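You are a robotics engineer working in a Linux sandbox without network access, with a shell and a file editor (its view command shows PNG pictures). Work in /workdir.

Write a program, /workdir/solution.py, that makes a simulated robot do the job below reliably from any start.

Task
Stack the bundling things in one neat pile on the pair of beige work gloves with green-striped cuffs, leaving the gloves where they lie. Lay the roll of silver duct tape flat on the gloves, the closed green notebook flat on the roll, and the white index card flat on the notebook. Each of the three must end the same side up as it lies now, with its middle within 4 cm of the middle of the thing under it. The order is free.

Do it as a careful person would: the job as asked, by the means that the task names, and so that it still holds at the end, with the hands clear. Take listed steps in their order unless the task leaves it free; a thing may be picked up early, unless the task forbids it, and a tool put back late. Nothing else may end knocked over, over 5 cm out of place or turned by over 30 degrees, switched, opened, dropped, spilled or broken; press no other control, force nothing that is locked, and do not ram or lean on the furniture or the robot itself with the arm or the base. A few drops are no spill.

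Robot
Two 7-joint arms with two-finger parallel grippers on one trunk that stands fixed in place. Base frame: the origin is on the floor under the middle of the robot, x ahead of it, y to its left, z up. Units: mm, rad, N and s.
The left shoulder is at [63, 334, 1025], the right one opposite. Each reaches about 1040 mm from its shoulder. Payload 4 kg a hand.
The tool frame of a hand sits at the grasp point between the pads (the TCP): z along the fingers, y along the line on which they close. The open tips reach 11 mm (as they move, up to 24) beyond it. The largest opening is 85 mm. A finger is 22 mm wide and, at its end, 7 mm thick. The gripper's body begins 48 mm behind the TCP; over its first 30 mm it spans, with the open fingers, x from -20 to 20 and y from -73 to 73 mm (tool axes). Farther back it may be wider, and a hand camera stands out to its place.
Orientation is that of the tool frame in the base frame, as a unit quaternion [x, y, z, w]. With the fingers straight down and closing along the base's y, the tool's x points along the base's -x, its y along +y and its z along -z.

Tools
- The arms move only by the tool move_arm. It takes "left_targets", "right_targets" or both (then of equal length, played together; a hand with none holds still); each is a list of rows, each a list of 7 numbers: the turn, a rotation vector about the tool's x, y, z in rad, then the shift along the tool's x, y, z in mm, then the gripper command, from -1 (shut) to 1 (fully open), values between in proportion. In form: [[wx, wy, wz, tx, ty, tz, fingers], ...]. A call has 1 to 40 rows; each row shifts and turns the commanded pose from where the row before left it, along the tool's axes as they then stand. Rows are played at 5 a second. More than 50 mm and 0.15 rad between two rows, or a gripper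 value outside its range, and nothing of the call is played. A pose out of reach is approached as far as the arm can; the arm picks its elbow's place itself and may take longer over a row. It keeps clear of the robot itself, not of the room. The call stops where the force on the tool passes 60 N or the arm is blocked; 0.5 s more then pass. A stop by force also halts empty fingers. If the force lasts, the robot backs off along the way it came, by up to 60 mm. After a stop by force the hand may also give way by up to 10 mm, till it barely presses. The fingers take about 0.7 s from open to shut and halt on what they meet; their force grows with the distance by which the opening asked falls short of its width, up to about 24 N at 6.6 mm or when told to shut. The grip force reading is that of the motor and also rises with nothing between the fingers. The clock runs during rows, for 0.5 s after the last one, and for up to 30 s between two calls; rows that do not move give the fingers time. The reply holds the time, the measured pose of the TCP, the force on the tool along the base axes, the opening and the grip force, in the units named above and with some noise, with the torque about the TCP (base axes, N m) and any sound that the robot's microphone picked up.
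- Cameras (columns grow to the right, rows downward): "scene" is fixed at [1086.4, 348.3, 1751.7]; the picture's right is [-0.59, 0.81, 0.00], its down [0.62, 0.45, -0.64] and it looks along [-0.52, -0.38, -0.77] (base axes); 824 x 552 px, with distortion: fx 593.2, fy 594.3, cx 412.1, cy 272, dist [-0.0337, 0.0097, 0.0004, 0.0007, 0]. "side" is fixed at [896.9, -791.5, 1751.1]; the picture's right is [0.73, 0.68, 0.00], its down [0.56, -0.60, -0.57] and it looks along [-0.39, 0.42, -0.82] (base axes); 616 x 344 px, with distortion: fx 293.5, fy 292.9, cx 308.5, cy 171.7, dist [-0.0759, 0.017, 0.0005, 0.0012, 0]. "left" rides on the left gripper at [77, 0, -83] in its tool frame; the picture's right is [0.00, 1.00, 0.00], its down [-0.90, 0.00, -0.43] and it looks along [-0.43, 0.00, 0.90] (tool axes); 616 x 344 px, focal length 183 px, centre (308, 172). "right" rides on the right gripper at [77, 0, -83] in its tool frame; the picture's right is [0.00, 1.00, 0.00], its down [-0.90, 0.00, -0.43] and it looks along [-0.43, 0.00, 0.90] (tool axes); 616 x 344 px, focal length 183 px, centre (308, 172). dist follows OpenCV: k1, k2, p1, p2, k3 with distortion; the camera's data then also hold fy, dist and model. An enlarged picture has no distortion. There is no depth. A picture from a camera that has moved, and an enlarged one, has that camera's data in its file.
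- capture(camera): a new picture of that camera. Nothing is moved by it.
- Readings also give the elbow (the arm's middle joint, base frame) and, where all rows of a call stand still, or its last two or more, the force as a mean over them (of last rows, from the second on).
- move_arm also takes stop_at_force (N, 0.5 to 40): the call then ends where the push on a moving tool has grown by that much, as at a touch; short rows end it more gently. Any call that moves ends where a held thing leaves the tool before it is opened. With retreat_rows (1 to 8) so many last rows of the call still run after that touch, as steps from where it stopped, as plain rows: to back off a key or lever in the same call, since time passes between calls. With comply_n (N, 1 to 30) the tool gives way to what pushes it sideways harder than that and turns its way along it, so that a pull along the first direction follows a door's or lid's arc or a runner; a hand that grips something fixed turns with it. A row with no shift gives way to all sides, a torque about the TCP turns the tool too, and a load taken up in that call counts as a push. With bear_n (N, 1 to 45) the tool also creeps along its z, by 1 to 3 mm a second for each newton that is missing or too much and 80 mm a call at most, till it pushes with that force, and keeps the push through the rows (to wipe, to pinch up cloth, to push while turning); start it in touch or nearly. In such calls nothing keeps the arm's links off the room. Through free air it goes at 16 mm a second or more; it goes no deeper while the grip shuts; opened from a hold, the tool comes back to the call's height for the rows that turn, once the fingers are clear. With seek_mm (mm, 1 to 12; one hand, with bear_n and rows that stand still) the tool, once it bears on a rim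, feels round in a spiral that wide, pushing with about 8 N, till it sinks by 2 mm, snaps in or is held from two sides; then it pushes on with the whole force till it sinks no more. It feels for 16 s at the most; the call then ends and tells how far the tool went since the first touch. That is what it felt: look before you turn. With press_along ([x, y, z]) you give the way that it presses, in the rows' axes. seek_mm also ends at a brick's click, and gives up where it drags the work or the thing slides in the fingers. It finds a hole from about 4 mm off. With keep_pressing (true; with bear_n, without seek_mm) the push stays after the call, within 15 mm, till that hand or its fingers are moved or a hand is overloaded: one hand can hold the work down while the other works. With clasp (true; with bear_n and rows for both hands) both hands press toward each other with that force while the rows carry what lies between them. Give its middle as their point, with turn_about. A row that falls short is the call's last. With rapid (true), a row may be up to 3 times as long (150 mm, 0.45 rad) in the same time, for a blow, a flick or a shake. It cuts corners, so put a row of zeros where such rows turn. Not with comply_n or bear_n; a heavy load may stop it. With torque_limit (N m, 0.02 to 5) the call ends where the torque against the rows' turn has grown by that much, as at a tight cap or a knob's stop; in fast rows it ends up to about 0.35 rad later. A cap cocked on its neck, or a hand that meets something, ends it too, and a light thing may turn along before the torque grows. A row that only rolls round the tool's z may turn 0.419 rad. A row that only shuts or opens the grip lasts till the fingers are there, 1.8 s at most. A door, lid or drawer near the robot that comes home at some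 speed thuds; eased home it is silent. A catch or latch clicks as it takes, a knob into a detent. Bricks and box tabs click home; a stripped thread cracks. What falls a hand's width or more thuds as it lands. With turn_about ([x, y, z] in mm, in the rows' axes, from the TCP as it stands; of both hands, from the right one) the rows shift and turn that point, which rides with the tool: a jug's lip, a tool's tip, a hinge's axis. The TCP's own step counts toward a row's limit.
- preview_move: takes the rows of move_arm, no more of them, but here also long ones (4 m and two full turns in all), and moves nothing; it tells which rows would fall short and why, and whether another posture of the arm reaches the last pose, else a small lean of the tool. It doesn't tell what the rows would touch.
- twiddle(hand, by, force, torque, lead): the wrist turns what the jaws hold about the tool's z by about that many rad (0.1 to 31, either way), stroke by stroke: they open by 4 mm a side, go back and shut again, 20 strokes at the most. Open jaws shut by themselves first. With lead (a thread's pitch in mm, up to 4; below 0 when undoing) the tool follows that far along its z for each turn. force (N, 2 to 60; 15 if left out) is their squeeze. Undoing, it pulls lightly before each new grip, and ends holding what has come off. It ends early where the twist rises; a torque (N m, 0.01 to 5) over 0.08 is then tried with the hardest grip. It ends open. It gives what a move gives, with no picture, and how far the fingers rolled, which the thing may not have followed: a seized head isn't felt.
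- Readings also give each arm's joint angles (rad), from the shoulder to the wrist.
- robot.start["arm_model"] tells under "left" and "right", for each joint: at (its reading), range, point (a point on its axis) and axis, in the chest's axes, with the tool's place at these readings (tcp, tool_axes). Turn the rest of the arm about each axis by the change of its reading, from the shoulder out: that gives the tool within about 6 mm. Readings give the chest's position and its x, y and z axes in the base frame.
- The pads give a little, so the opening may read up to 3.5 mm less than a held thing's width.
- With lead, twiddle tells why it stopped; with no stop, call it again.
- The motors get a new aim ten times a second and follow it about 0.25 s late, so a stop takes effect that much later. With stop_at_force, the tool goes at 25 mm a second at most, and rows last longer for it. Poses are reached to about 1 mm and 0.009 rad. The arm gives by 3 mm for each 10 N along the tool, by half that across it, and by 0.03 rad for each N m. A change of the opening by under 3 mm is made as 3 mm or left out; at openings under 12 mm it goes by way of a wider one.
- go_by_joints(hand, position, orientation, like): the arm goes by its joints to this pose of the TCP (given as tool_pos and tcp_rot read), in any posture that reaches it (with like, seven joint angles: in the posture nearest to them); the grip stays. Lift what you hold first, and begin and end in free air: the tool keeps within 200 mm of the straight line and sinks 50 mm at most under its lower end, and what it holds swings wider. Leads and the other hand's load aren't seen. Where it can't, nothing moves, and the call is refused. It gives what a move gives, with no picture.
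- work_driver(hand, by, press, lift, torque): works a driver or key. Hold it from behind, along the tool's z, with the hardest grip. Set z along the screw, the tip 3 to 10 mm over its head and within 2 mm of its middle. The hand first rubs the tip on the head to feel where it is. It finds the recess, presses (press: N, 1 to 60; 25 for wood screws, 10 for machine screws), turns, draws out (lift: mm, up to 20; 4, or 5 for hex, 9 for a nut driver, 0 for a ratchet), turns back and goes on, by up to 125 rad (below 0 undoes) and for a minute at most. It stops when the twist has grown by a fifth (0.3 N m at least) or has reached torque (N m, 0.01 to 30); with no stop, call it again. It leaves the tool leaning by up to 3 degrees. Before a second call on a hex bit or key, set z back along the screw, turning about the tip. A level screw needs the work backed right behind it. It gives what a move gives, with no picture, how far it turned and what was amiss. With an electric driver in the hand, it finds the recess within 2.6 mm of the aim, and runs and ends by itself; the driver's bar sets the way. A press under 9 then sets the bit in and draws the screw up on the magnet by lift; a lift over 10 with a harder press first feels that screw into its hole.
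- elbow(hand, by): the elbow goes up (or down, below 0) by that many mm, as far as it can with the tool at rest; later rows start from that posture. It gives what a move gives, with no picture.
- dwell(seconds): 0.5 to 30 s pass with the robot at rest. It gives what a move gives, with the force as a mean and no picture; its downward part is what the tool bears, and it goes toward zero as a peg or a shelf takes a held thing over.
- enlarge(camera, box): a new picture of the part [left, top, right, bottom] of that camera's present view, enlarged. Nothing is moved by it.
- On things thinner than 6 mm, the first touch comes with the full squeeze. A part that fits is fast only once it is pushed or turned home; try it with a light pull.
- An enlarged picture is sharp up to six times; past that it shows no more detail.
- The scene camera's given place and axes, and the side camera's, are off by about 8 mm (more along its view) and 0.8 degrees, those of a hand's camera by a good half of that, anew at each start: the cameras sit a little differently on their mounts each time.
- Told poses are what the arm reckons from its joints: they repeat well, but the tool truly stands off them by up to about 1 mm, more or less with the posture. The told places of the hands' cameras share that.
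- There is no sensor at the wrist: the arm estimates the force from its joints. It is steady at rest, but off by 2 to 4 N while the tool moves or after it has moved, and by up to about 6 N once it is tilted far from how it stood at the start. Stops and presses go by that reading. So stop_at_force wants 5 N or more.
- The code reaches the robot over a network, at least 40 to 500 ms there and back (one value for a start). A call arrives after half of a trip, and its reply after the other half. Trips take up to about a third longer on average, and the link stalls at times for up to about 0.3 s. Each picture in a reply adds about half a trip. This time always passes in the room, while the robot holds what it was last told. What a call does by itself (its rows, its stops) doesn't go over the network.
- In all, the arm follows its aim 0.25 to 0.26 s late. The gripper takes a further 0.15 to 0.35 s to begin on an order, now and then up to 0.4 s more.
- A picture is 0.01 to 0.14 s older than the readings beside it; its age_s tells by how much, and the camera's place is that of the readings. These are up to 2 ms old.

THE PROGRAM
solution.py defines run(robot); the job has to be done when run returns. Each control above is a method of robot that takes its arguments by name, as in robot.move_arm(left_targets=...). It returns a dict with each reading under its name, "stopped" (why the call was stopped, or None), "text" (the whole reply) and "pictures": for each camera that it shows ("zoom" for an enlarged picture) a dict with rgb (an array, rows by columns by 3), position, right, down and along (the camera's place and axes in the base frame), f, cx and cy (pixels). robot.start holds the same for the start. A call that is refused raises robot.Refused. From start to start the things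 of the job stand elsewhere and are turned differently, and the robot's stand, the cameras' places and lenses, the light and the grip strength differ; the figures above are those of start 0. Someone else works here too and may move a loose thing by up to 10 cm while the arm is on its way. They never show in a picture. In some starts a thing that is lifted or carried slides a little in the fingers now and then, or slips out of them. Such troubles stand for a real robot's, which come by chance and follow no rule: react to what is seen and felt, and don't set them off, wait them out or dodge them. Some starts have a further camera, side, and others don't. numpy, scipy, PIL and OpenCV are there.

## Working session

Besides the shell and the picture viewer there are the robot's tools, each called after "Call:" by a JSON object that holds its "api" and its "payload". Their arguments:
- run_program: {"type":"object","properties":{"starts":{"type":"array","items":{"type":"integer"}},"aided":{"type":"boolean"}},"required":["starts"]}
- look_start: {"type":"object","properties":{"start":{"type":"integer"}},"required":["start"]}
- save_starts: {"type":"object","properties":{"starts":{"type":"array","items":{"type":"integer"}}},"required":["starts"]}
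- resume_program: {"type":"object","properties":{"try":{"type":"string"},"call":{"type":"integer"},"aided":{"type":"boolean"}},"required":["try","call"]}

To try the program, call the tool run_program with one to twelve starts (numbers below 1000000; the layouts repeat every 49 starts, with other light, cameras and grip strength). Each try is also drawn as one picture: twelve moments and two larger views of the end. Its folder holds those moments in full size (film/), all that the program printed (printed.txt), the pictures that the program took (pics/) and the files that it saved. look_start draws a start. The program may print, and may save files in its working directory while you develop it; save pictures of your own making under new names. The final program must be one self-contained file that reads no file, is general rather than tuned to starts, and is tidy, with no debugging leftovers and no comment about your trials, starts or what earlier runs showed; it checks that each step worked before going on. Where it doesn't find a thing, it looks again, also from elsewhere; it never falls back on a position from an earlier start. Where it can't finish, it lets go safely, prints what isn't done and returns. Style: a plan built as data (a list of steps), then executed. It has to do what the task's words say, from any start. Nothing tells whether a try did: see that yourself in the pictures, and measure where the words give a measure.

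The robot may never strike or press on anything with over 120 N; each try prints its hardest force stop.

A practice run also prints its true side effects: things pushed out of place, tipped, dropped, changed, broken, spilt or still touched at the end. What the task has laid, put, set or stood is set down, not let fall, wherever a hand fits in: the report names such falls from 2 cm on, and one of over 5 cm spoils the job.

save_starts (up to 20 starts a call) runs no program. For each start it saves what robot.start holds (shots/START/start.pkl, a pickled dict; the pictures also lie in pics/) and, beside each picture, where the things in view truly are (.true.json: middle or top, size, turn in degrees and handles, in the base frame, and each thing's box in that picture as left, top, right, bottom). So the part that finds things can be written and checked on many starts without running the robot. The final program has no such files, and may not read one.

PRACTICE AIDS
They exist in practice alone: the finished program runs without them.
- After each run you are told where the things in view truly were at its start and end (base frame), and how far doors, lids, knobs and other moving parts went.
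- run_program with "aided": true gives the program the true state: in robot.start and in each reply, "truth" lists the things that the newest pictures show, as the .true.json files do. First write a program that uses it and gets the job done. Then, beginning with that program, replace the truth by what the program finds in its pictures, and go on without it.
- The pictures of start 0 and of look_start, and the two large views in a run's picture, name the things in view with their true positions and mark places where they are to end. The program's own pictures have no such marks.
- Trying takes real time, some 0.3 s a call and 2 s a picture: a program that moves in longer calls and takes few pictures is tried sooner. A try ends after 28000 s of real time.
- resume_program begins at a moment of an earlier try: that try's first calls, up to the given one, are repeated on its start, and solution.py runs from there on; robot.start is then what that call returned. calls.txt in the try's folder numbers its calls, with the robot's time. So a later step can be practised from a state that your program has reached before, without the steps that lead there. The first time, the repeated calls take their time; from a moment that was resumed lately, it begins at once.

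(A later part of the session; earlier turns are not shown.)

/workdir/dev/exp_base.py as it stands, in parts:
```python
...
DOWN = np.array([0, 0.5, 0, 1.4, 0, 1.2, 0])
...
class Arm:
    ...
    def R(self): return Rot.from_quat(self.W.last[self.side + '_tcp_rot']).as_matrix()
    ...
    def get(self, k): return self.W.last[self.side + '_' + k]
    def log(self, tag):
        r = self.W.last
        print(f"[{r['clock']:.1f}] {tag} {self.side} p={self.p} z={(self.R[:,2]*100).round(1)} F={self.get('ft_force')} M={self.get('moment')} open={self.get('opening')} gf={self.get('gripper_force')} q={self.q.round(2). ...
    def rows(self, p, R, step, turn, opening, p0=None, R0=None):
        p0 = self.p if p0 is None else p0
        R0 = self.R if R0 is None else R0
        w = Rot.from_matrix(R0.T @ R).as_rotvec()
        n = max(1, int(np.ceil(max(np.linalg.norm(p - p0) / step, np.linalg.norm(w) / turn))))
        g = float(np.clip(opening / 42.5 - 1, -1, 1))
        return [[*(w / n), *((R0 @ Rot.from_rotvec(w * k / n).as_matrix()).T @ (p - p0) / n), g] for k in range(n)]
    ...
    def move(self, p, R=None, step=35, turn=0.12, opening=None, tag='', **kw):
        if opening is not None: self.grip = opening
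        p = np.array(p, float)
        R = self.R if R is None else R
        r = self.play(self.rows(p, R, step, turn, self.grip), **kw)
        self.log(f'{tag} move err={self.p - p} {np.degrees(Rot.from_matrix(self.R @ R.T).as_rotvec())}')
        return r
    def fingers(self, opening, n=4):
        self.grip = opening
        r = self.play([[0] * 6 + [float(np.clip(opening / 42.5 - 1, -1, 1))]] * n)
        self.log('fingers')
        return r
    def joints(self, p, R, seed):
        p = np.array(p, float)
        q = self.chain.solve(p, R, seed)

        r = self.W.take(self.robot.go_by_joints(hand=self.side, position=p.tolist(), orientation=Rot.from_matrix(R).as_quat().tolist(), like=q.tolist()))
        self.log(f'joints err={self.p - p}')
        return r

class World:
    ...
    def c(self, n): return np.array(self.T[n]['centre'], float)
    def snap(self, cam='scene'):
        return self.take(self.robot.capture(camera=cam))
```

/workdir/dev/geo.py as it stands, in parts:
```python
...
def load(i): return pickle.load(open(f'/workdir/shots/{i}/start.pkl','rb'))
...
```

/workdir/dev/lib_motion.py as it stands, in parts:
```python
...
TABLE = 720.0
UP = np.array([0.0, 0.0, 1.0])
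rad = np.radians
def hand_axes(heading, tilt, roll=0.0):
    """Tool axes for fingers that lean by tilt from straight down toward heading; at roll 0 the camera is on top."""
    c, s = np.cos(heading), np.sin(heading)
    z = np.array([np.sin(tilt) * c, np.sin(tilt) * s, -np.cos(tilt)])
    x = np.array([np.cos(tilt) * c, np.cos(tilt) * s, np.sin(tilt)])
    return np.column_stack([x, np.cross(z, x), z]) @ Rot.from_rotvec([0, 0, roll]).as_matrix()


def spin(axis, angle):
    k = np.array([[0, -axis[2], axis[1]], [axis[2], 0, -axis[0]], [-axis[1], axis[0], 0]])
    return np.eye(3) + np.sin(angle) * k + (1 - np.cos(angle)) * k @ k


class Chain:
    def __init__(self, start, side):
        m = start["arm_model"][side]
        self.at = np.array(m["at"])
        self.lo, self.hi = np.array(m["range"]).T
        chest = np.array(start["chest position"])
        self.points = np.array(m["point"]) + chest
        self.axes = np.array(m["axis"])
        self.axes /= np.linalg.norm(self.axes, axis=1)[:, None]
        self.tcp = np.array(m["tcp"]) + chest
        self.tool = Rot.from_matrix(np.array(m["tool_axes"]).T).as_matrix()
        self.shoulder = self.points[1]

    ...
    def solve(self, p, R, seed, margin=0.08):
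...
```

```bash
cd /workdir; cat > dev/lib_view.py <<'E'
import cv2
from itertools import combinations
from scipy.optimize import least_squares


class View:
    """A picture with its camera; fix (a shift and a turn in the camera's axes) corrects the told mount."""

    def __init__(self, picture, fix=np.zeros(6), on_hand=True):
        self.picture, self.on_hand = picture, on_hand
        told = np.column_stack([picture["right"], picture["down"], picture["along"]])
        self.place = picture["position"] + told @ fix[:3]
        self.axes = told @ Rot.from_rotvec(fix[3:]).as_matrix()
        self.focal = np.array([picture["f"], picture.get("fy", picture["f"])])
        self.centre = np.array([picture["cx"], picture["cy"]])

    def slopes(self, points):
        d = (points - self.place) @ self.axes
        return d[..., :2] / np.maximum(d[..., 2:], 1.0)

    def pixels(self, points):
        s = self.slopes(points)
        if "dist" in self.picture:
            k1, k2 = self.picture["dist"][:2]
            r2 = np.minimum(np.sum(s * s, axis=-1, keepdims=True), 4.0)
            s = s * (1 + k1 * r2 + k2 * r2 * r2)
        return self.centre + self.focal * s

    def cast(self, slopes, z):
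        rays = slopes @ self.axes[:, :2].T + self.axes[:, 2]
        return self.place + rays * (z - self.place[2]) / rays[..., 2:]

    def sample(self, points):
        """Colours at a grid of points, and which of these the picture shows clear of its own fingers."""
        rgb = self.picture["rgb"]
        uv = (self.pixels(points) - 0.5).astype(np.float32)
        seen = np.all((uv > 0.5) & (uv < np.array(rgb.shape[1::-1]) - 1.5), axis=-1)
        if self.on_hand:
            s = self.slopes(points)
            seen &= s[..., 1] < FINGER_SLOPE + 0.7 * np.maximum(np.abs(s[..., 0]) - 0.6, 0)
        colours = cv2.remap(rgb.astype(np.float32), uv[..., 0], uv[..., 1], cv2.INTER_LINEAR, borderMode=cv2.BORDER_REPLICATE)
        return colours, seen

FINGER_SLOPE = 0.07

def grid(x_range, y_range, z, step):
    x, y = np.meshgrid(np.arange(*x_range, step, dtype=float), np.arange(*y_range, step, dtype=float), indexing="ij")
    return np.stack([x, y, np.full_like(x, z)], axis=-1)


def blur(image, sigma):
    return cv2.GaussianBlur(image, (0, 0), sigma)


def patch_matches(a, b, points, step, reach):
    """Points of the top that two views show alike: (point in a, point in b, weights along and across its lines)."""
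    images, masks = [], []
    for view in (a, b):
        colours, seen = view.sample(points)
        grey = np.log(colours.mean(axis=2) + 10)
        images.append(blur(grey, 0.8) - blur(grey, 3))
        masks.append(seen)
    gx, gy = np.gradient(images[0])
    size, found = 24, []
    for i in range(reach, points.shape[0] - size - reach, size // 2):
        for j in range(reach, points.shape[1] - size - reach, size // 2):
            inner, outer = np.s_[i:i + size, j:j + size], np.s_[i - reach:i + size + reach, j - reach:j + size + reach]
            if not (masks[0][inner].all() and masks[1][outer].all()) or images[0][inner].std() < 0.008:
                continue
            score = cv2.matchTemplate(images[1][outer], images[0][inner], cv2.TM_CCOEFF_NORMED)
            lean = 1e-3 * np.hypot(*np.indices(score.shape) - reach)
            u, v = np.unravel_index(np.argmax(score - lean), score.shape)
            if score[u, v] < 0.75 or min(u, v) == 0 or max(u, v) == 2 * reach:
                continue
            s = score[u - 1:u + 2, v - 1:v + 2]
            slope = np.array([s[2, 1] - s[0, 1], s[1, 2] - s[1, 0]]) / 2
            mixed = (s[2, 2] + s[0, 0] - s[0, 2] - s[2, 0]) / 4
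            curve = -np.array([[s[2, 1] + s[0, 1] - 2 * s[1, 1], mixed], [mixed, s[1, 2] + s[1, 0] - 2 * s[1, 1]]])
            sharp, ways = np.linalg.eigh(curve)
            if sharp[1] < 0.05:
                continue
            shift = np.array([u, v]) - reach + np.linalg.solve(curve + 0.02 * np.eye(2), slope)
            weights = ways.T * (sharp > 0.35 * sharp[1])[:, None]
            here = points[i + size // 2, j + size // 2]
            found.append((here, here + np.r_[shift * step, 0], weights))
    return found


def calibrate(pictures, x_range, y_range):
    """The mount correction that makes several views of the top agree."""
    fix, step = np.zeros(6), 2.0
    spread = np.array([3.0, 3.0, 5.0, 0.006, 0.006, 0.006])
    points = grid(x_range, y_range, TABLE, step)
    for reach, softness in ((12, 2.0), (4, 0.6)):
        views = [View(p, fix) for p in pictures]
        pairs = []
        for m, n in combinations(range(len(views)), 2):
            found = patch_matches(views[m], views[n], points, step, reach)
            if found:
                here, there, weights = map(np.array, zip(*found))
                pairs.append((m, n, views[m].slopes(here), views[n].slopes(there), weights))

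        def misses(guess):
            views = [View(p, guess) for p in pictures]
            parts = [np.einsum("kij,kj->ki", w, (views[m].cast(sm, TABLE) - views[n].cast(sn, TABLE))[:, :2]).ravel()
                     for m, n, sm, sn, w in pairs]
            return np.concatenate(parts + [softness * guess / spread])

        fix = least_squares(misses, fix, x_scale=spread, loss="cauchy", f_scale=softness).x
    m = misses(fix)[:-6]; m = m[m != 0]
    return fix, len(m), np.mean(np.abs(m) < 1.0)
E
cat > dev/c1.py <<'E'
exec(open('/workdir/dev/lib_motion.py').read()); exec(open('/workdir/dev/lib_view.py').read())
import pickle,glob,time
np.set_printoptions(precision=1,suppress=True,linewidth=150)
FIX={}; rows=[]
for f in sorted(glob.glob('/workdir/runs/007_*/data.pkl')):
    D={t+('' if t[:3]=='cal' else '|'+str(i)):(p,T) for i,(t,k,p,T) in enumerate(pickle.load(open(f,'rb')))}
    for side,s in (('right',-1),('left',1)):
        t0=time.time()
        fix,n,good=calibrate([D[f'cal{k}{side}'][0] for k in range(4)],(440,980),(s*350-500,s*350+500))
        FIX[f,side]=fix
        print(f[14:26],side,fix[:3],np.degrees(fix[3:]).round(2).tolist(),n,round(good,2),round(time.time()-t0,1))
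    ims=[]
    for key,(p,T) in D.items():
        if key[:4]!='zoom': continue
        name=key[4:].split('|')[0]; i=int(key.split('|')[1])
        side='right' if i<10 else 'left'
        if name=='work gloves' and side=='left': continue
        t=T[name]; v=View(p,FIX[f,side]); a=rad(t['yaw']); 
        h={'notebook':120,'duct tape':75,'work gloves':150,'bundle card':75}[name]
        G=grid((-h,h),(-h,h),t['foot_top_z'][1]-(5 if name=='work gloves' else 0),h/100)
        P=G@spin(UP,a).T+[*t['centre'][:2],0]
        im=v.sample(P)[0][:,:,::-1].astype(np.uint8).copy()
        sx,sy=np.array(t['size'][:2])/2/h*100
        if name=='duct tape': cv2.circle(im,(100,100),int(round(sx)),(255,0,255),1)
        else: cv2.rectangle(im,(int(round(100-sy)),int(round(100-sx))),(int(round(100+sy)),int(round(100+sx))),(255,0,255),1)
        ims.append(im)
    rows.append(np.vstack(ims))
cv2.imwrite('/workdir/dev/o.png',np.hstack(rows))
pickle.dump(FIX,open('/workdir/dev/fix.pkl','wb'))
E
python3 dev/c1.py
```

```text
007_start1/d right [ 3.1 -4.2  6.3] [0.02, 0.48, -0.08] 523 0.68 0.8
007_start1/d left [1.4 2.  0.4] [0.01, 0.11, 0.39] 802 0.95 0.7
007_start15/ right [-5.8 -3.3  1.1] [-0.1, 0.61, -0.69] 853 0.6 0.7
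007_start15/ left [-1.3  6.  -0.4] [0.18, 0.29, -0.01] 804 0.95 0.7
007_start22/ right [5.4 0.6 1.2] [-0.01, -0.69, -0.21] 755 0.82 0.7
007_start22/ left [-2.6  2.4  0.7] [-0.17, 0.05, -0.3] 806 0.97 0.7
007_start26/ right [-0.7 -1.9  2.8] [-0.08, 0.07, -0.29] 732 0.84 0.7
007_start26/ left [-1.3 -0.3  1.5] [-0.38, 0.12, -0.17] 665 0.93 0.8
007_start28/ right [-2.5 -2.2 -7.1] [0.9, 0.04, -0.07] 775 0.85 0.7
007_start28/ left [-1.1  0.6 -1.4] [-0.46, 0.14, -0.03] 881 0.94 0.7
007_start3/d right [ -8.3 -10.5  17.7] [-0.2, 0.94, -1.14] 449 0.48 0.6
007_start3/d left [-1.  -0.6 -3. ] [-0.46, 0.1, -0.05] 657 0.95 0.7
007_start31/ right [ 2.7 -1.6 16.1] [-0.14, 0.44, 0.77] 500 0.62 0.7
007_start31/ left [1.8 1.3 5.7] [-0.14, 0.13, -0.49] 539 0.96 0.7
007_start34/ right [ 2.8 -9.1 16.9] [0.24, 0.04, -0.58] 615 0.51 0.7
007_start34/ left [ 3.9 -4.   1.6] [0.06, 0.16, 0.68] 664 0.87 0.6
007_start37/ right [-1.8 -3.9  4.8] [0.15, -0.44, -0.05] 703 0.88 0.7
007_start37/ left [0.1 0.6 8.5] [-0.15, -0.11, 0.3] 727 0.83 0.7
007_start8/d right [-4.2 -8.8 12.7] [-0.32, 0.6, -0.52] 600 0.73 0.6
007_start8/d left [ 2.   3.8 -1.8] [0.12, 0.54, 0.33] 697 0.88 0.6
```

View /workdir/dev/o.png

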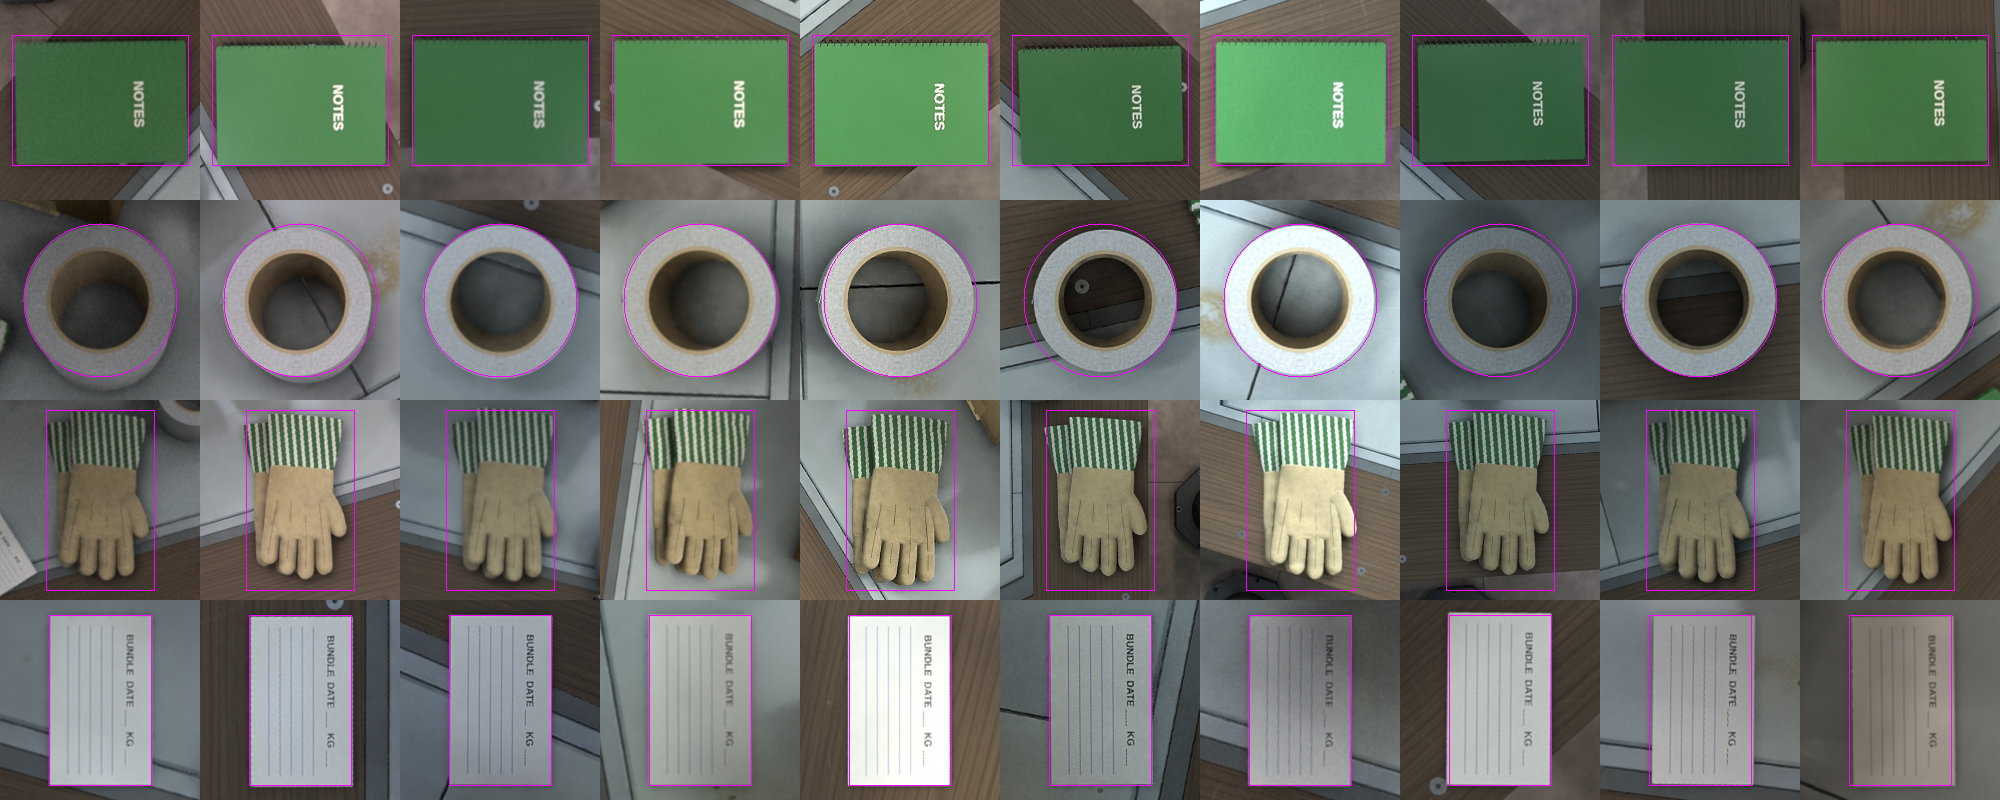

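```bash
cd /workdir; cat > dev/e5.py <<'E'

def wrap(a, period): return (a + period / 2) % period - period / 2

def stroke(W, arm, name, top, d, dyaw, opening, force, step, tilt=0, h0=None, off=(0, 0)):
    h0 = -dyaw / 2 if h0 is None else h0
    A0, A1 = hand_axes(rad(h0), rad(tilt)), hand_axes(rad(h0 + dyaw), rad(tilt))
    for k in range(2):
        W.snap(); c = W.c(name) + [*off, 0]
        arm.move([c[0], c[1], top + 45] - A0[:, 2] * [22, 22, 0], A0, opening=opening, step=45, turn=.14)
    arm.move(arm.p - [0, 0, 45], A0, stop_at_force=6)
    z0 = arm.p[2]
    W.snap(arm.side); c0, y0 = W.c(name), W.T[name]['yaw']
    kw = dict(bear_n=force) if force else {}
    if tilt and force: kw['press_along'] = (A0.T @ [0, 0, -1]).tolist()
    r = arm.move(arm.p + [*d, 0 if force else -2.5], A1, step=step, turn=0.12, **kw)
    F, op, z1 = arm.get('ft_force'), arm.get('opening'), arm.p[2]
    arm.move(arm.p + [0, 0, 60])
    W.snap()
    print(name[:4], 'open', opening, 'F', force, 'step', step, 'tilt', tilt, '| asked', d, dyaw, 'got', W.c(name)[:2] - c0[:2], wrap(W.T[name]['yaw'] - y0, 360), '| touch', round(z0 - top, 1), round(z1 - top, 1), F, op, r['stopped'] and r['stopped'][:70])

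def run(robot):
    Arm.log = lambda *a: None
    W = World(robot); R, L = W.R, W.L
    R.joints([480, -450, 1000], hand_axes(0, rad(25)), DOWN)
    L.joints([480, 400, 1000], hand_axes(0, rad(25)), DOWN)
    for d, dy, op, F, st in [((0, 100), 0, 85, 12, 10), ((0, -100), 60, 85, 12, 10), ((0, 100), -60, 85, 22, 10), ((0, -100), 90, 85, 22, 10), ((0, 100), -45, 85, 16, 5),
                             ((0, -10), 45, 85, 16, 5), ((0, -90), 45, 85, 16, 20), ((0, 100), -45, 55, 16, 10)]:
        stroke(W, R, 'notebook', 733, d, dy, op, F, st)
    for d, dy, op, F, st, t in [((-150, 0), 0, 36, 10, 10, 20), ((150, 0), 0, 36, 16, 10, 20), ((-150, 0), 0, 36, 16, 4, 20), ((150, 0), 0, 36, 10, 25, 20), ((-150, 0), 0, 36, 0, 10, 20),
                             ((0, 100), 0, 36, 6, 10, 0), ((0, -100), 0, 36, 20, 10, 0), ((0, 100), 0, 0, 12, 10, 0), ((0, -100), 60, 36, 12, 10, 0), ((0, 50), -60, 36, 12, 5, 0), ((0, -10), 40, 36, 12, 5, 0)]:
        stroke(W, L, 'bundle card', 722, d, dy, op, F, st, t)
E
cat dev/lib_motion.py dev/exp_base.py dev/e5.py > solution.py
```

```text
(no output)
```

Call:
{"api": "run_program", "payload": {"starts": [3], "aided": true}}

```text
start 3: the program ran to its end; ended at 246 s after 173 calls; force stops 0; side effects: none; picture: runs/008_start3/film.png
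truly, at the start (base frame, mm): duct tape middle [680.0, -282.0, 744.0], turned -11.0 degrees; work gloves middle [571.0, -53.0, 733.0], turned 91.0 degrees; notebook middle [619.0, -570.0, 726.0], turned 44.0 degrees; bundle card middle [763.0, 278.0, 721.0], turned 101.0 degrees
truly, at the end (base frame, mm): duct tape middle [680.0, -282.0, 744.0], turned -11.0 degrees; work gloves middle [571.0, -53.0, 733.0], turned 91.0 degrees; notebook middle [622.0, -508.0, 726.0], turned 85.0 degrees; bundle card middle [745.0, 319.0, 721.0], turned 121.0 degrees; red carton middle [932.0, 402.0, 808.0], turned -87.0 degrees; red carton top front flap middle [894.0, 400.0, 920.0], turned to -52.1 degrees (shut 90.0, open 0.0); green-marked carton middle [983.0, 210.0, 822.0], turned -94.0 degrees; ball of twine middle [890.0, -630.0, 755.0], turned -90.0 degrees; green-marked carton bottom front flap middle [1022.0, 208.0, 725.0], turned to 89.8 degrees (shut 90.0, open 0.0); green-marked carton top front flap middle [983.0, 210.0, 956.0], turned to -1.0 degrees (shut 90.0, open 0.0); red carton side panel middle [1069.0, 311.0, 808.0], turned to -0.0 degrees (shut 0.0, open 88.0); red carton top right flap middle [1067.0, 348.0, 925.0], turned to 50.2 degrees (shut 90.0, open 0.0); marker pen middle [810.0, -790.0, 729.0], turned -102.0 degrees; small carton middle [968.0, -386.0, 789.0], turned -78.0 degrees; red carton far side panel middle [1059.0, 504.0, 808.0], turned to 0.0 degrees (shut 0.0, open 88.0); green-marked carton far side panel middle [1113.0, 281.0, 822.0], turned to 0.0 degrees (shut 0.0, open 88.0)
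truly, parts that move: red carton top front flap turns from 90 (shut) to 0 (open) degrees: -52.1 at the start, -52.1 to -52.1 on the way, -52.1 at the end; small carton tape length turns from 0 (shut) to 165 (open) degrees: -90.1 at the start, -90.1 to -90.1 on the way, -90.1 at the end; small carton top front flap turns from 90 (shut) to 0 (open) degrees: 48 at the start, 48 to 48 on the way, 48 at the end; small carton bottom front flap turns from 90 (shut) to 0 (open) degrees: 89.9 at the start, 89.9 to 89.9 on the way, 89.9 at the end; green-marked carton tape length turns from 0 (shut) to 165 (open) degrees: -90.2 at the start, -90.2 to -90.2 on the way, -90.2 at the end; green-marked carton bottom front flap turns from 90 (shut) to 0 (open) degrees: 89.8 at the start, 89.8 to 89.8 on the way, 89.8 at the end; green-marked carton top front flap turns from 90 (shut) to 0 (open) degrees: -1 at the start, -1 to -1 on the way, -1 at the end; red carton side panel turns from 0 (shut) to 88 (open) degrees: -0 at the start, -0 to -0 on the way, -0 at the end
note open 85 F 12 step 10 tilt 0 | asked (0, 100) 0 got [ 3. 94.] 0.0 | touch 10.2 9.9 [-0.7, -4.5, 12.5] 86.4 None
note open 85 F 12 step 10 tilt 0 | asked (0, -100) 60 got [  0. -98.] 52.0 | touch 10.6 10.3 [1.2, 3.4, 12.5] 86.1 None
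note open 85 F 22 step 10 tilt 0 | asked (0, 100) -60 got [ 4. 95.] -52.0 | touch 10.5 9.4 [-0.5, -3.4, 23.0] 87.0 None
note open 85 F 22 step 10 tilt 0 | asked (0, -100) 90 got [   0. -107.] 74.0 | touch 10.6 8.6 [-2.3, 3.1, 23.0] 88.0 None
note open 85 F 16 step 5 tilt 0 | asked (0, 100) -45 got [ 1. 88.] -39.0 | touch 10.7 9.4 [1.1, -6.8, 16.7] 86.7 None
note open 85 F 16 step 5 tilt 0 | asked (0, -10) 45 got [ -5. -11.] 7.0 | touch 10.6 8.5 [-1.5, 1.8, 17.2] 88.0 None
note open 85 F 16 step 20 tilt 0 | asked (0, -90) 45 got [ -3. -91.] 37.0 | touch 10.5 10.2 [-2.3, 2.6, 13.9] 85.8 None
note open 55 F 16 step 10 tilt 0 | asked (0, 100) -45 got [ 1. 93.] -38.0 | touch 19.6 20.2 [0.9, -0.5, 18.6] 51.5 None
bund open 36 F 10 step 10 tilt 20 | asked (-150, 0) 0 got [-139.   -1.] 0.0 | touch 25.7 25.0 [2.1, 1.6, 9.4] 36.8 None
bund open 36 F 16 step 10 tilt 20 | asked (150, 0) 0 got [146.   2.] -1.0 | touch 25.7 21.5 [-5.3, -2.8, 15.3] 40.6 None
bund open 36 F 16 step 4 tilt 20 | asked (-150, 0) 0 got [-140.   -1.] 0.0 | touch 25.8 24.7 [6.1, 1.7, 17.3] 36.8 None
bund open 36 F 10 step 25 tilt 20 | asked (150, 0) 0 got [139.   0.] 2.0 | touch 25.7 25.4 [-3.2, -1.4, 6.7] 35.8 None
bund open 36 F 0 step 10 tilt 20 | asked (-150, 0) 0 got [-35.   0.] 0.0 | touch 25.6 23.9 [0.2, -1.4, 0.2] 35.5 None
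bund open 36 F 6 step 10 tilt 0 | asked (0, 100) 0 got [ 1. 79.] -2.0 | touch 23.5 23.2 [-2.6, -3.2, 6.5] 36.5 None
bund open 36 F 20 step 10 tilt 0 | asked (0, -100) 0 got [  6. -77.] 1.0 | touch 23.3 22.4 [-1.3, 4.1, 18.8] 38.7 None
bund open 0 F 12 step 10 tilt 0 | asked (0, 100) 0 got [ 2. 94.] -1.0 | touch 24.5 23.9 [0.0, -3.1, 12.0] 0.0 None
bund open 36 F 12 step 10 tilt 0 | asked (0, -100) 60 got [ -5. -84.] 42.0 | touch 23.4 22.8 [0.0, 2.9, 9.9] 37.1 None
bund open 36 F 12 step 5 tilt 0 | asked (0, 50) -60 got [-3. 39.] -38.0 | touch 23.5 22.8 [-1.2, -4.5, 13.0] 36.8 None
bund open 36 F 12 step 5 tilt 0 | asked (0, -10) 40 got [ 0. -9.] 16.0 | touch 23.4 22.9 [-1.3, 2.3, 12.6] 37.1 None
```

```bash
cd /workdir; cat runs/008_start3/printed.txt
```

```text
note open 85 F 12 step 10 tilt 0 | asked (0, 100) 0 got [ 3. 94.] 0.0 | touch 10.2 9.9 [-0.7, -4.5, 12.5] 86.4 None
note open 85 F 12 step 10 tilt 0 | asked (0, -100) 60 got [  0. -98.] 52.0 | touch 10.6 10.3 [1.2, 3.4, 12.5] 86.1 None
note open 85 F 22 step 10 tilt 0 | asked (0, 100) -60 got [ 4. 95.] -52.0 | touch 10.5 9.4 [-0.5, -3.4, 23.0] 87.0 None
note open 85 F 22 step 10 tilt 0 | asked (0, -100) 90 got [   0. -107.] 74.0 | touch 10.6 8.6 [-2.3, 3.1, 23.0] 88.0 None
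note open 85 F 16 step 5 tilt 0 | asked (0, 100) -45 got [ 1. 88.] -39.0 | touch 10.7 9.4 [1.1, -6.8, 16.7] 86.7 None
note open 85 F 16 step 5 tilt 0 | asked (0, -10) 45 got [ -5. -11.] 7.0 | touch 10.6 8.5 [-1.5, 1.8, 17.2] 88.0 None
note open 85 F 16 step 20 tilt 0 | asked (0, -90) 45 got [ -3. -91.] 37.0 | touch 10.5 10.2 [-2.3, 2.6, 13.9] 85.8 None
note open 55 F 16 step 10 tilt 0 | asked (0, 100) -45 got [ 1. 93.] -38.0 | touch 19.6 20.2 [0.9, -0.5, 18.6] 51.5 None
bund open 36 F 10 step 10 tilt 20 | asked (-150, 0) 0 got [-139.   -1.] 0.0 | touch 25.7 25.0 [2.1, 1.6, 9.4] 36.8 None
bund open 36 F 16 step 10 tilt 20 | asked (150, 0) 0 got [146.   2.] -1.0 | touch 25.7 21.5 [-5.3, -2.8, 15.3] 40.6 None
bund open 36 F 16 step 4 tilt 20 | asked (-150, 0) 0 got [-140.   -1.] 0.0 | touch 25.8 24.7 [6.1, 1.7, 17.3] 36.8 None
bund open 36 F 10 step 25 tilt 20 | asked (150, 0) 0 got [139.   0.] 2.0 | touch 25.7 25.4 [-3.2, -1.4, 6.7] 35.8 None
bund open 36 F 0 step 10 tilt 20 | asked (-150, 0) 0 got [-35.   0.] 0.0 | touch 25.6 23.9 [0.2, -1.4, 0.2] 35.5 None
bund open 36 F 6 step 10 tilt 0 | asked (0, 100) 0 got [ 1. 79.] -2.0 | touch 23.5 23.2 [-2.6, -3.2, 6.5] 36.5 None
bund open 36 F 20 step 10 tilt 0 | asked (0, -100) 0 got [  6. -77.] 1.0 | touch 23.3 22.4 [-1.3, 4.1, 18.8] 38.7 None
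bund open 0 F 12 step 10 tilt 0 | asked (0, 100) 0 got [ 2. 94.] -1.0 | touch 24.5 23.9 [0.0, -3.1, 12.0] 0.0 None
bund open 36 F 12 step 10 tilt 0 | asked (0, -100) 60 got [ -5. -84.] 42.0 | touch 23.4 22.8 [0.0, 2.9, 9.9] 37.1 None
bund open 36 F 12 step 5 tilt 0 | asked (0, 50) -60 got [-3. 39.] -38.0 | touch 23.5 22.8 [-1.2, -4.5, 13.0] 36.8 None
bund open 36 F 12 step 5 tilt 0 | asked (0, -10) 40 got [ 0. -9.] 16.0 | touch 23.4 22.9 [-1.3, 2.3, 12.6] 37.1 None
```

```bash
cd /workdir; ls; ls dev runs; cat dev/lib_motion.py; cat dev/lib_view.py
```

```text
dev
pics
runs
shots
solution.py
start0
dev:
c1.py
e1.py
e2.py
e3.py
e4.py
e5.py
exp_base.py
fix.pkl
geo.py
k1.py
lib_motion.py
lib_view.py
o.png
o1.py
s1.png
s2.png
sheet.py
tab.py
v1.py

runs:
003_start0
004_start0
005_start10
005_start7
006_start35
006_start4
007_start1
007_start15
007_start22
007_start26
007_start28
007_start3
007_start31
007_start34
007_start37
007_start8
008_start3
import numpy as np
from scipy.spatial.transform import Rotation as Rot

TABLE = 720.0
UP = np.array([0.0, 0.0, 1.0])
rad = np.radians


def hand_axes(heading, tilt, roll=0.0):
    """Tool axes for fingers that lean by tilt from straight down toward heading; at roll 0 the camera is on top."""
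    c, s = np.cos(heading), np.sin(heading)
    z = np.array([np.sin(tilt) * c, np.sin(tilt) * s, -np.cos(tilt)])
    x = np.array([np.cos(tilt) * c, np.cos(tilt) * s, np.sin(tilt)])
    return np.column_stack([x, np.cross(z, x), z]) @ Rot.from_rotvec([0, 0, roll]).as_matrix()


def spin(axis, angle):
    k = np.array([[0, -axis[2], axis[1]], [axis[2], 0, -axis[0]], [-axis[1], axis[0], 0]])
    return np.eye(3) + np.sin(angle) * k + (1 - np.cos(angle)) * k @ k


class Chain:
    def __init__(self, start, side):
        m = start["arm_model"][side]
        self.at = np.array(m["at"])
        self.lo, self.hi = np.array(m["range"]).T
        chest = np.array(start["chest position"])
        self.points = np.array(m["point"]) + chest
        self.axes = np.array(m["axis"])
        self.axes /= np.linalg.norm(self.axes, axis=1)[:, None]
        self.tcp = np.array(m["tcp"]) + chest
        self.tool = Rot.from_matrix(np.array(m["tool_axes"]).T).as_matrix()
        self.shoulder = self.points[1]

    def forward(self, q):
        R, t = np.eye(3), np.zeros(3)
        points, axes = [], []
        for p, a, d in zip(self.points, self.axes, q - self.at):
            points.append(R @ p + t)
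            axes.append(R @ a)
            S = spin(a, d)
            t = t + R @ (p - S @ p)
            R = R @ S
        return R @ self.tcp + t, R @ self.tool, np.array(points), np.array(axes)

    def solve(self, p, R, seed, margin=0.08):
        q = np.array(seed, float)
        for _ in range(80):
            tcp, tool, points, axes = self.forward(q)
            err = np.r_[(p - tcp) / 300, Rot.from_matrix(R @ tool.T).as_rotvec()]
            J = np.vstack([np.cross(axes, tcp - points).T / 300, axes.T])
            inv = J.T @ np.linalg.inv(J @ J.T + 1e-3 * np.eye(6))
            rest = np.zeros(7)
            rest[2] = -0.5 * q[2]
            step = inv @ err + (np.eye(7) - np.linalg.pinv(J) @ J) @ rest
            q = np.clip(q + step * min(1, 0.4 / max(np.abs(step).max(), 1e-9)), self.lo + margin, self.hi - margin)
            if np.abs(step).max() < 1e-3:
                break
        return q if np.linalg.norm(err) < 4e-3 else None
import cv2
from itertools import combinations
from scipy.optimize import least_squares


class View:
    """A picture with its camera; fix (a shift and a turn in the camera's axes) corrects the told mount."""

    def __init__(self, picture, fix=np.zeros(6), on_hand=True):
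        self.picture, self.on_hand = picture, on_hand
        told = np.column_stack([picture["right"], picture["down"], picture["along"]])
        self.place = picture["position"] + told @ fix[:3]
        self.axes = told @ Rot.from_rotvec(fix[3:]).as_matrix()
        self.focal = np.array([picture["f"], picture.get("fy", picture["f"])])
        self.centre = np.array([picture["cx"], picture["cy"]])

    def slopes(self, points):
        d = (points - self.place) @ self.axes
        return d[..., :2] / np.maximum(d[..., 2:], 1.0)

    def pixels(self, points):
        s = self.slopes(points)
        if "dist" in self.picture:
            k1, k2 = self.picture["dist"][:2]
            r2 = np.minimum(np.sum(s * s, axis=-1, keepdims=True), 4.0)
            s = s * (1 + k1 * r2 + k2 * r2 * r2)
        return self.centre + self.focal * s

    def cast(self, slopes, z):
        rays = slopes @ self.axes[:, :2].T + self.axes[:, 2]
        return self.place + rays * (z - self.place[2]) / rays[..., 2:]

    def sample(self, points):
        """Colours at a grid of points, and which of these the picture shows clear of its own fingers."""
        rgb = self.picture["rgb"]
        uv = (self.pixels(points) - 0.5).astype(np.float32)
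        seen = np.all((uv > 0.5) & (uv < np.array(rgb.shape[1::-1]) - 1.5), axis=-1)
        if self.on_hand:
            s = self.slopes(points)
            seen &= s[..., 1] < FINGER_SLOPE + 0.7 * np.maximum(np.abs(s[..., 0]) - 0.6, 0)
        colours = cv2.remap(rgb.astype(np.float32), uv[..., 0], uv[..., 1], cv2.INTER_LINEAR, borderMode=cv2.BORDER_REPLICATE)
        return colours, seen

FINGER_SLOPE = 0.07

def grid(x_range, y_range, z, step):
    x, y = np.meshgrid(np.arange(*x_range, step, dtype=float), np.arange(*y_range, step, dtype=float), indexing="ij")
    return np.stack([x, y, np.full_like(x, z)], axis=-1)


def blur(image, sigma):
    return cv2.GaussianBlur(image, (0, 0), sigma)


def patch_matches(a, b, points, step, reach):
    """Points of the top that two views show alike: (point in a, point in b, weights along and across its lines)."""
    images, masks = [], []
    for view in (a, b):
        colours, seen = view.sample(points)
        grey = np.log(colours.mean(axis=2) + 10)
        images.append(blur(grey, 0.8) - blur(grey, 3))
        masks.append(seen)
    gx, gy = np.gradient(images[0])
    size, found = 24, []
    for i in range(reach, points.shape[0] - size - reach, size // 2):
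        for j in range(reach, points.shape[1] - size - reach, size // 2):
            inner, outer = np.s_[i:i + size, j:j + size], np.s_[i - reach:i + size + reach, j - reach:j + size + reach]
            if not (masks[0][inner].all() and masks[1][outer].all()) or images[0][inner].std() < 0.008:
                continue
            score = cv2.matchTemplate(images[1][outer], images[0][inner], cv2.TM_CCOEFF_NORMED)
            lean = 1e-3 * np.hypot(*np.indices(score.shape) - reach)
            u, v = np.unravel_index(np.argmax(score - lean), score.shape)
            if score[u, v] < 0.75 or min(u, v) == 0 or max(u, v) == 2 * reach:
                continue
            s = score[u - 1:u + 2, v - 1:v + 2]
            slope = np.array([s[2, 1] - s[0, 1], s[1, 2] - s[1, 0]]) / 2
            mixed = (s[2, 2] + s[0, 0] - s[0, 2] - s[2, 0]) / 4
            curve = -np.array([[s[2, 1] + s[0, 1] - 2 * s[1, 1], mixed], [mixed, s[1, 2] + s[1, 0] - 2 * s[1, 1]]])
            sharp, ways = np.linalg.eigh(curve)
            if sharp[1] < 0.05:
                continue
            shift = np.array([u, v]) - reach + np.linalg.solve(curve + 0.02 * np.eye(2), slope)
            weights = ways.T * (sharp > 0.35 * sharp[1])[:, None]
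            here = points[i + size // 2, j + size // 2]
            found.append((here, here + np.r_[shift * step, 0], weights))
    return found


def calibrate(pictures, x_range, y_range):
    """The mount correction that makes several views of the top agree."""
    fix, step = np.zeros(6), 2.0
    spread = np.array([3.0, 3.0, 5.0, 0.006, 0.006, 0.006])
    points = grid(x_range, y_range, TABLE, step)
    for reach, softness in ((12, 2.0), (4, 0.6)):
        views = [View(p, fix) for p in pictures]
        pairs = []
        for m, n in combinations(range(len(views)), 2):
            found = patch_matches(views[m], views[n], points, step, reach)
            if found:
                here, there, weights = map(np.array, zip(*found))
                pairs.append((m, n, views[m].slopes(here), views[n].slopes(there), weights))

        def misses(guess):
            views = [View(p, guess) for p in pictures]
            parts = [np.einsum("kij,kj->ki", w, (views[m].cast(sm, TABLE) - views[n].cast(sn, TABLE))[:, :2]).ravel()
                     for m, n, sm, sn, w in pairs]
            return np.concatenate(parts + [softness * guess / spread])

        fix = least_squares(misses, fix, x_scale=spread, loss="cauchy", f_scale=softness).x
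    m = misses(fix)[:-6]; m = m[m != 0]
    return fix, len(m), np.mean(np.abs(m) < 1.0)
```

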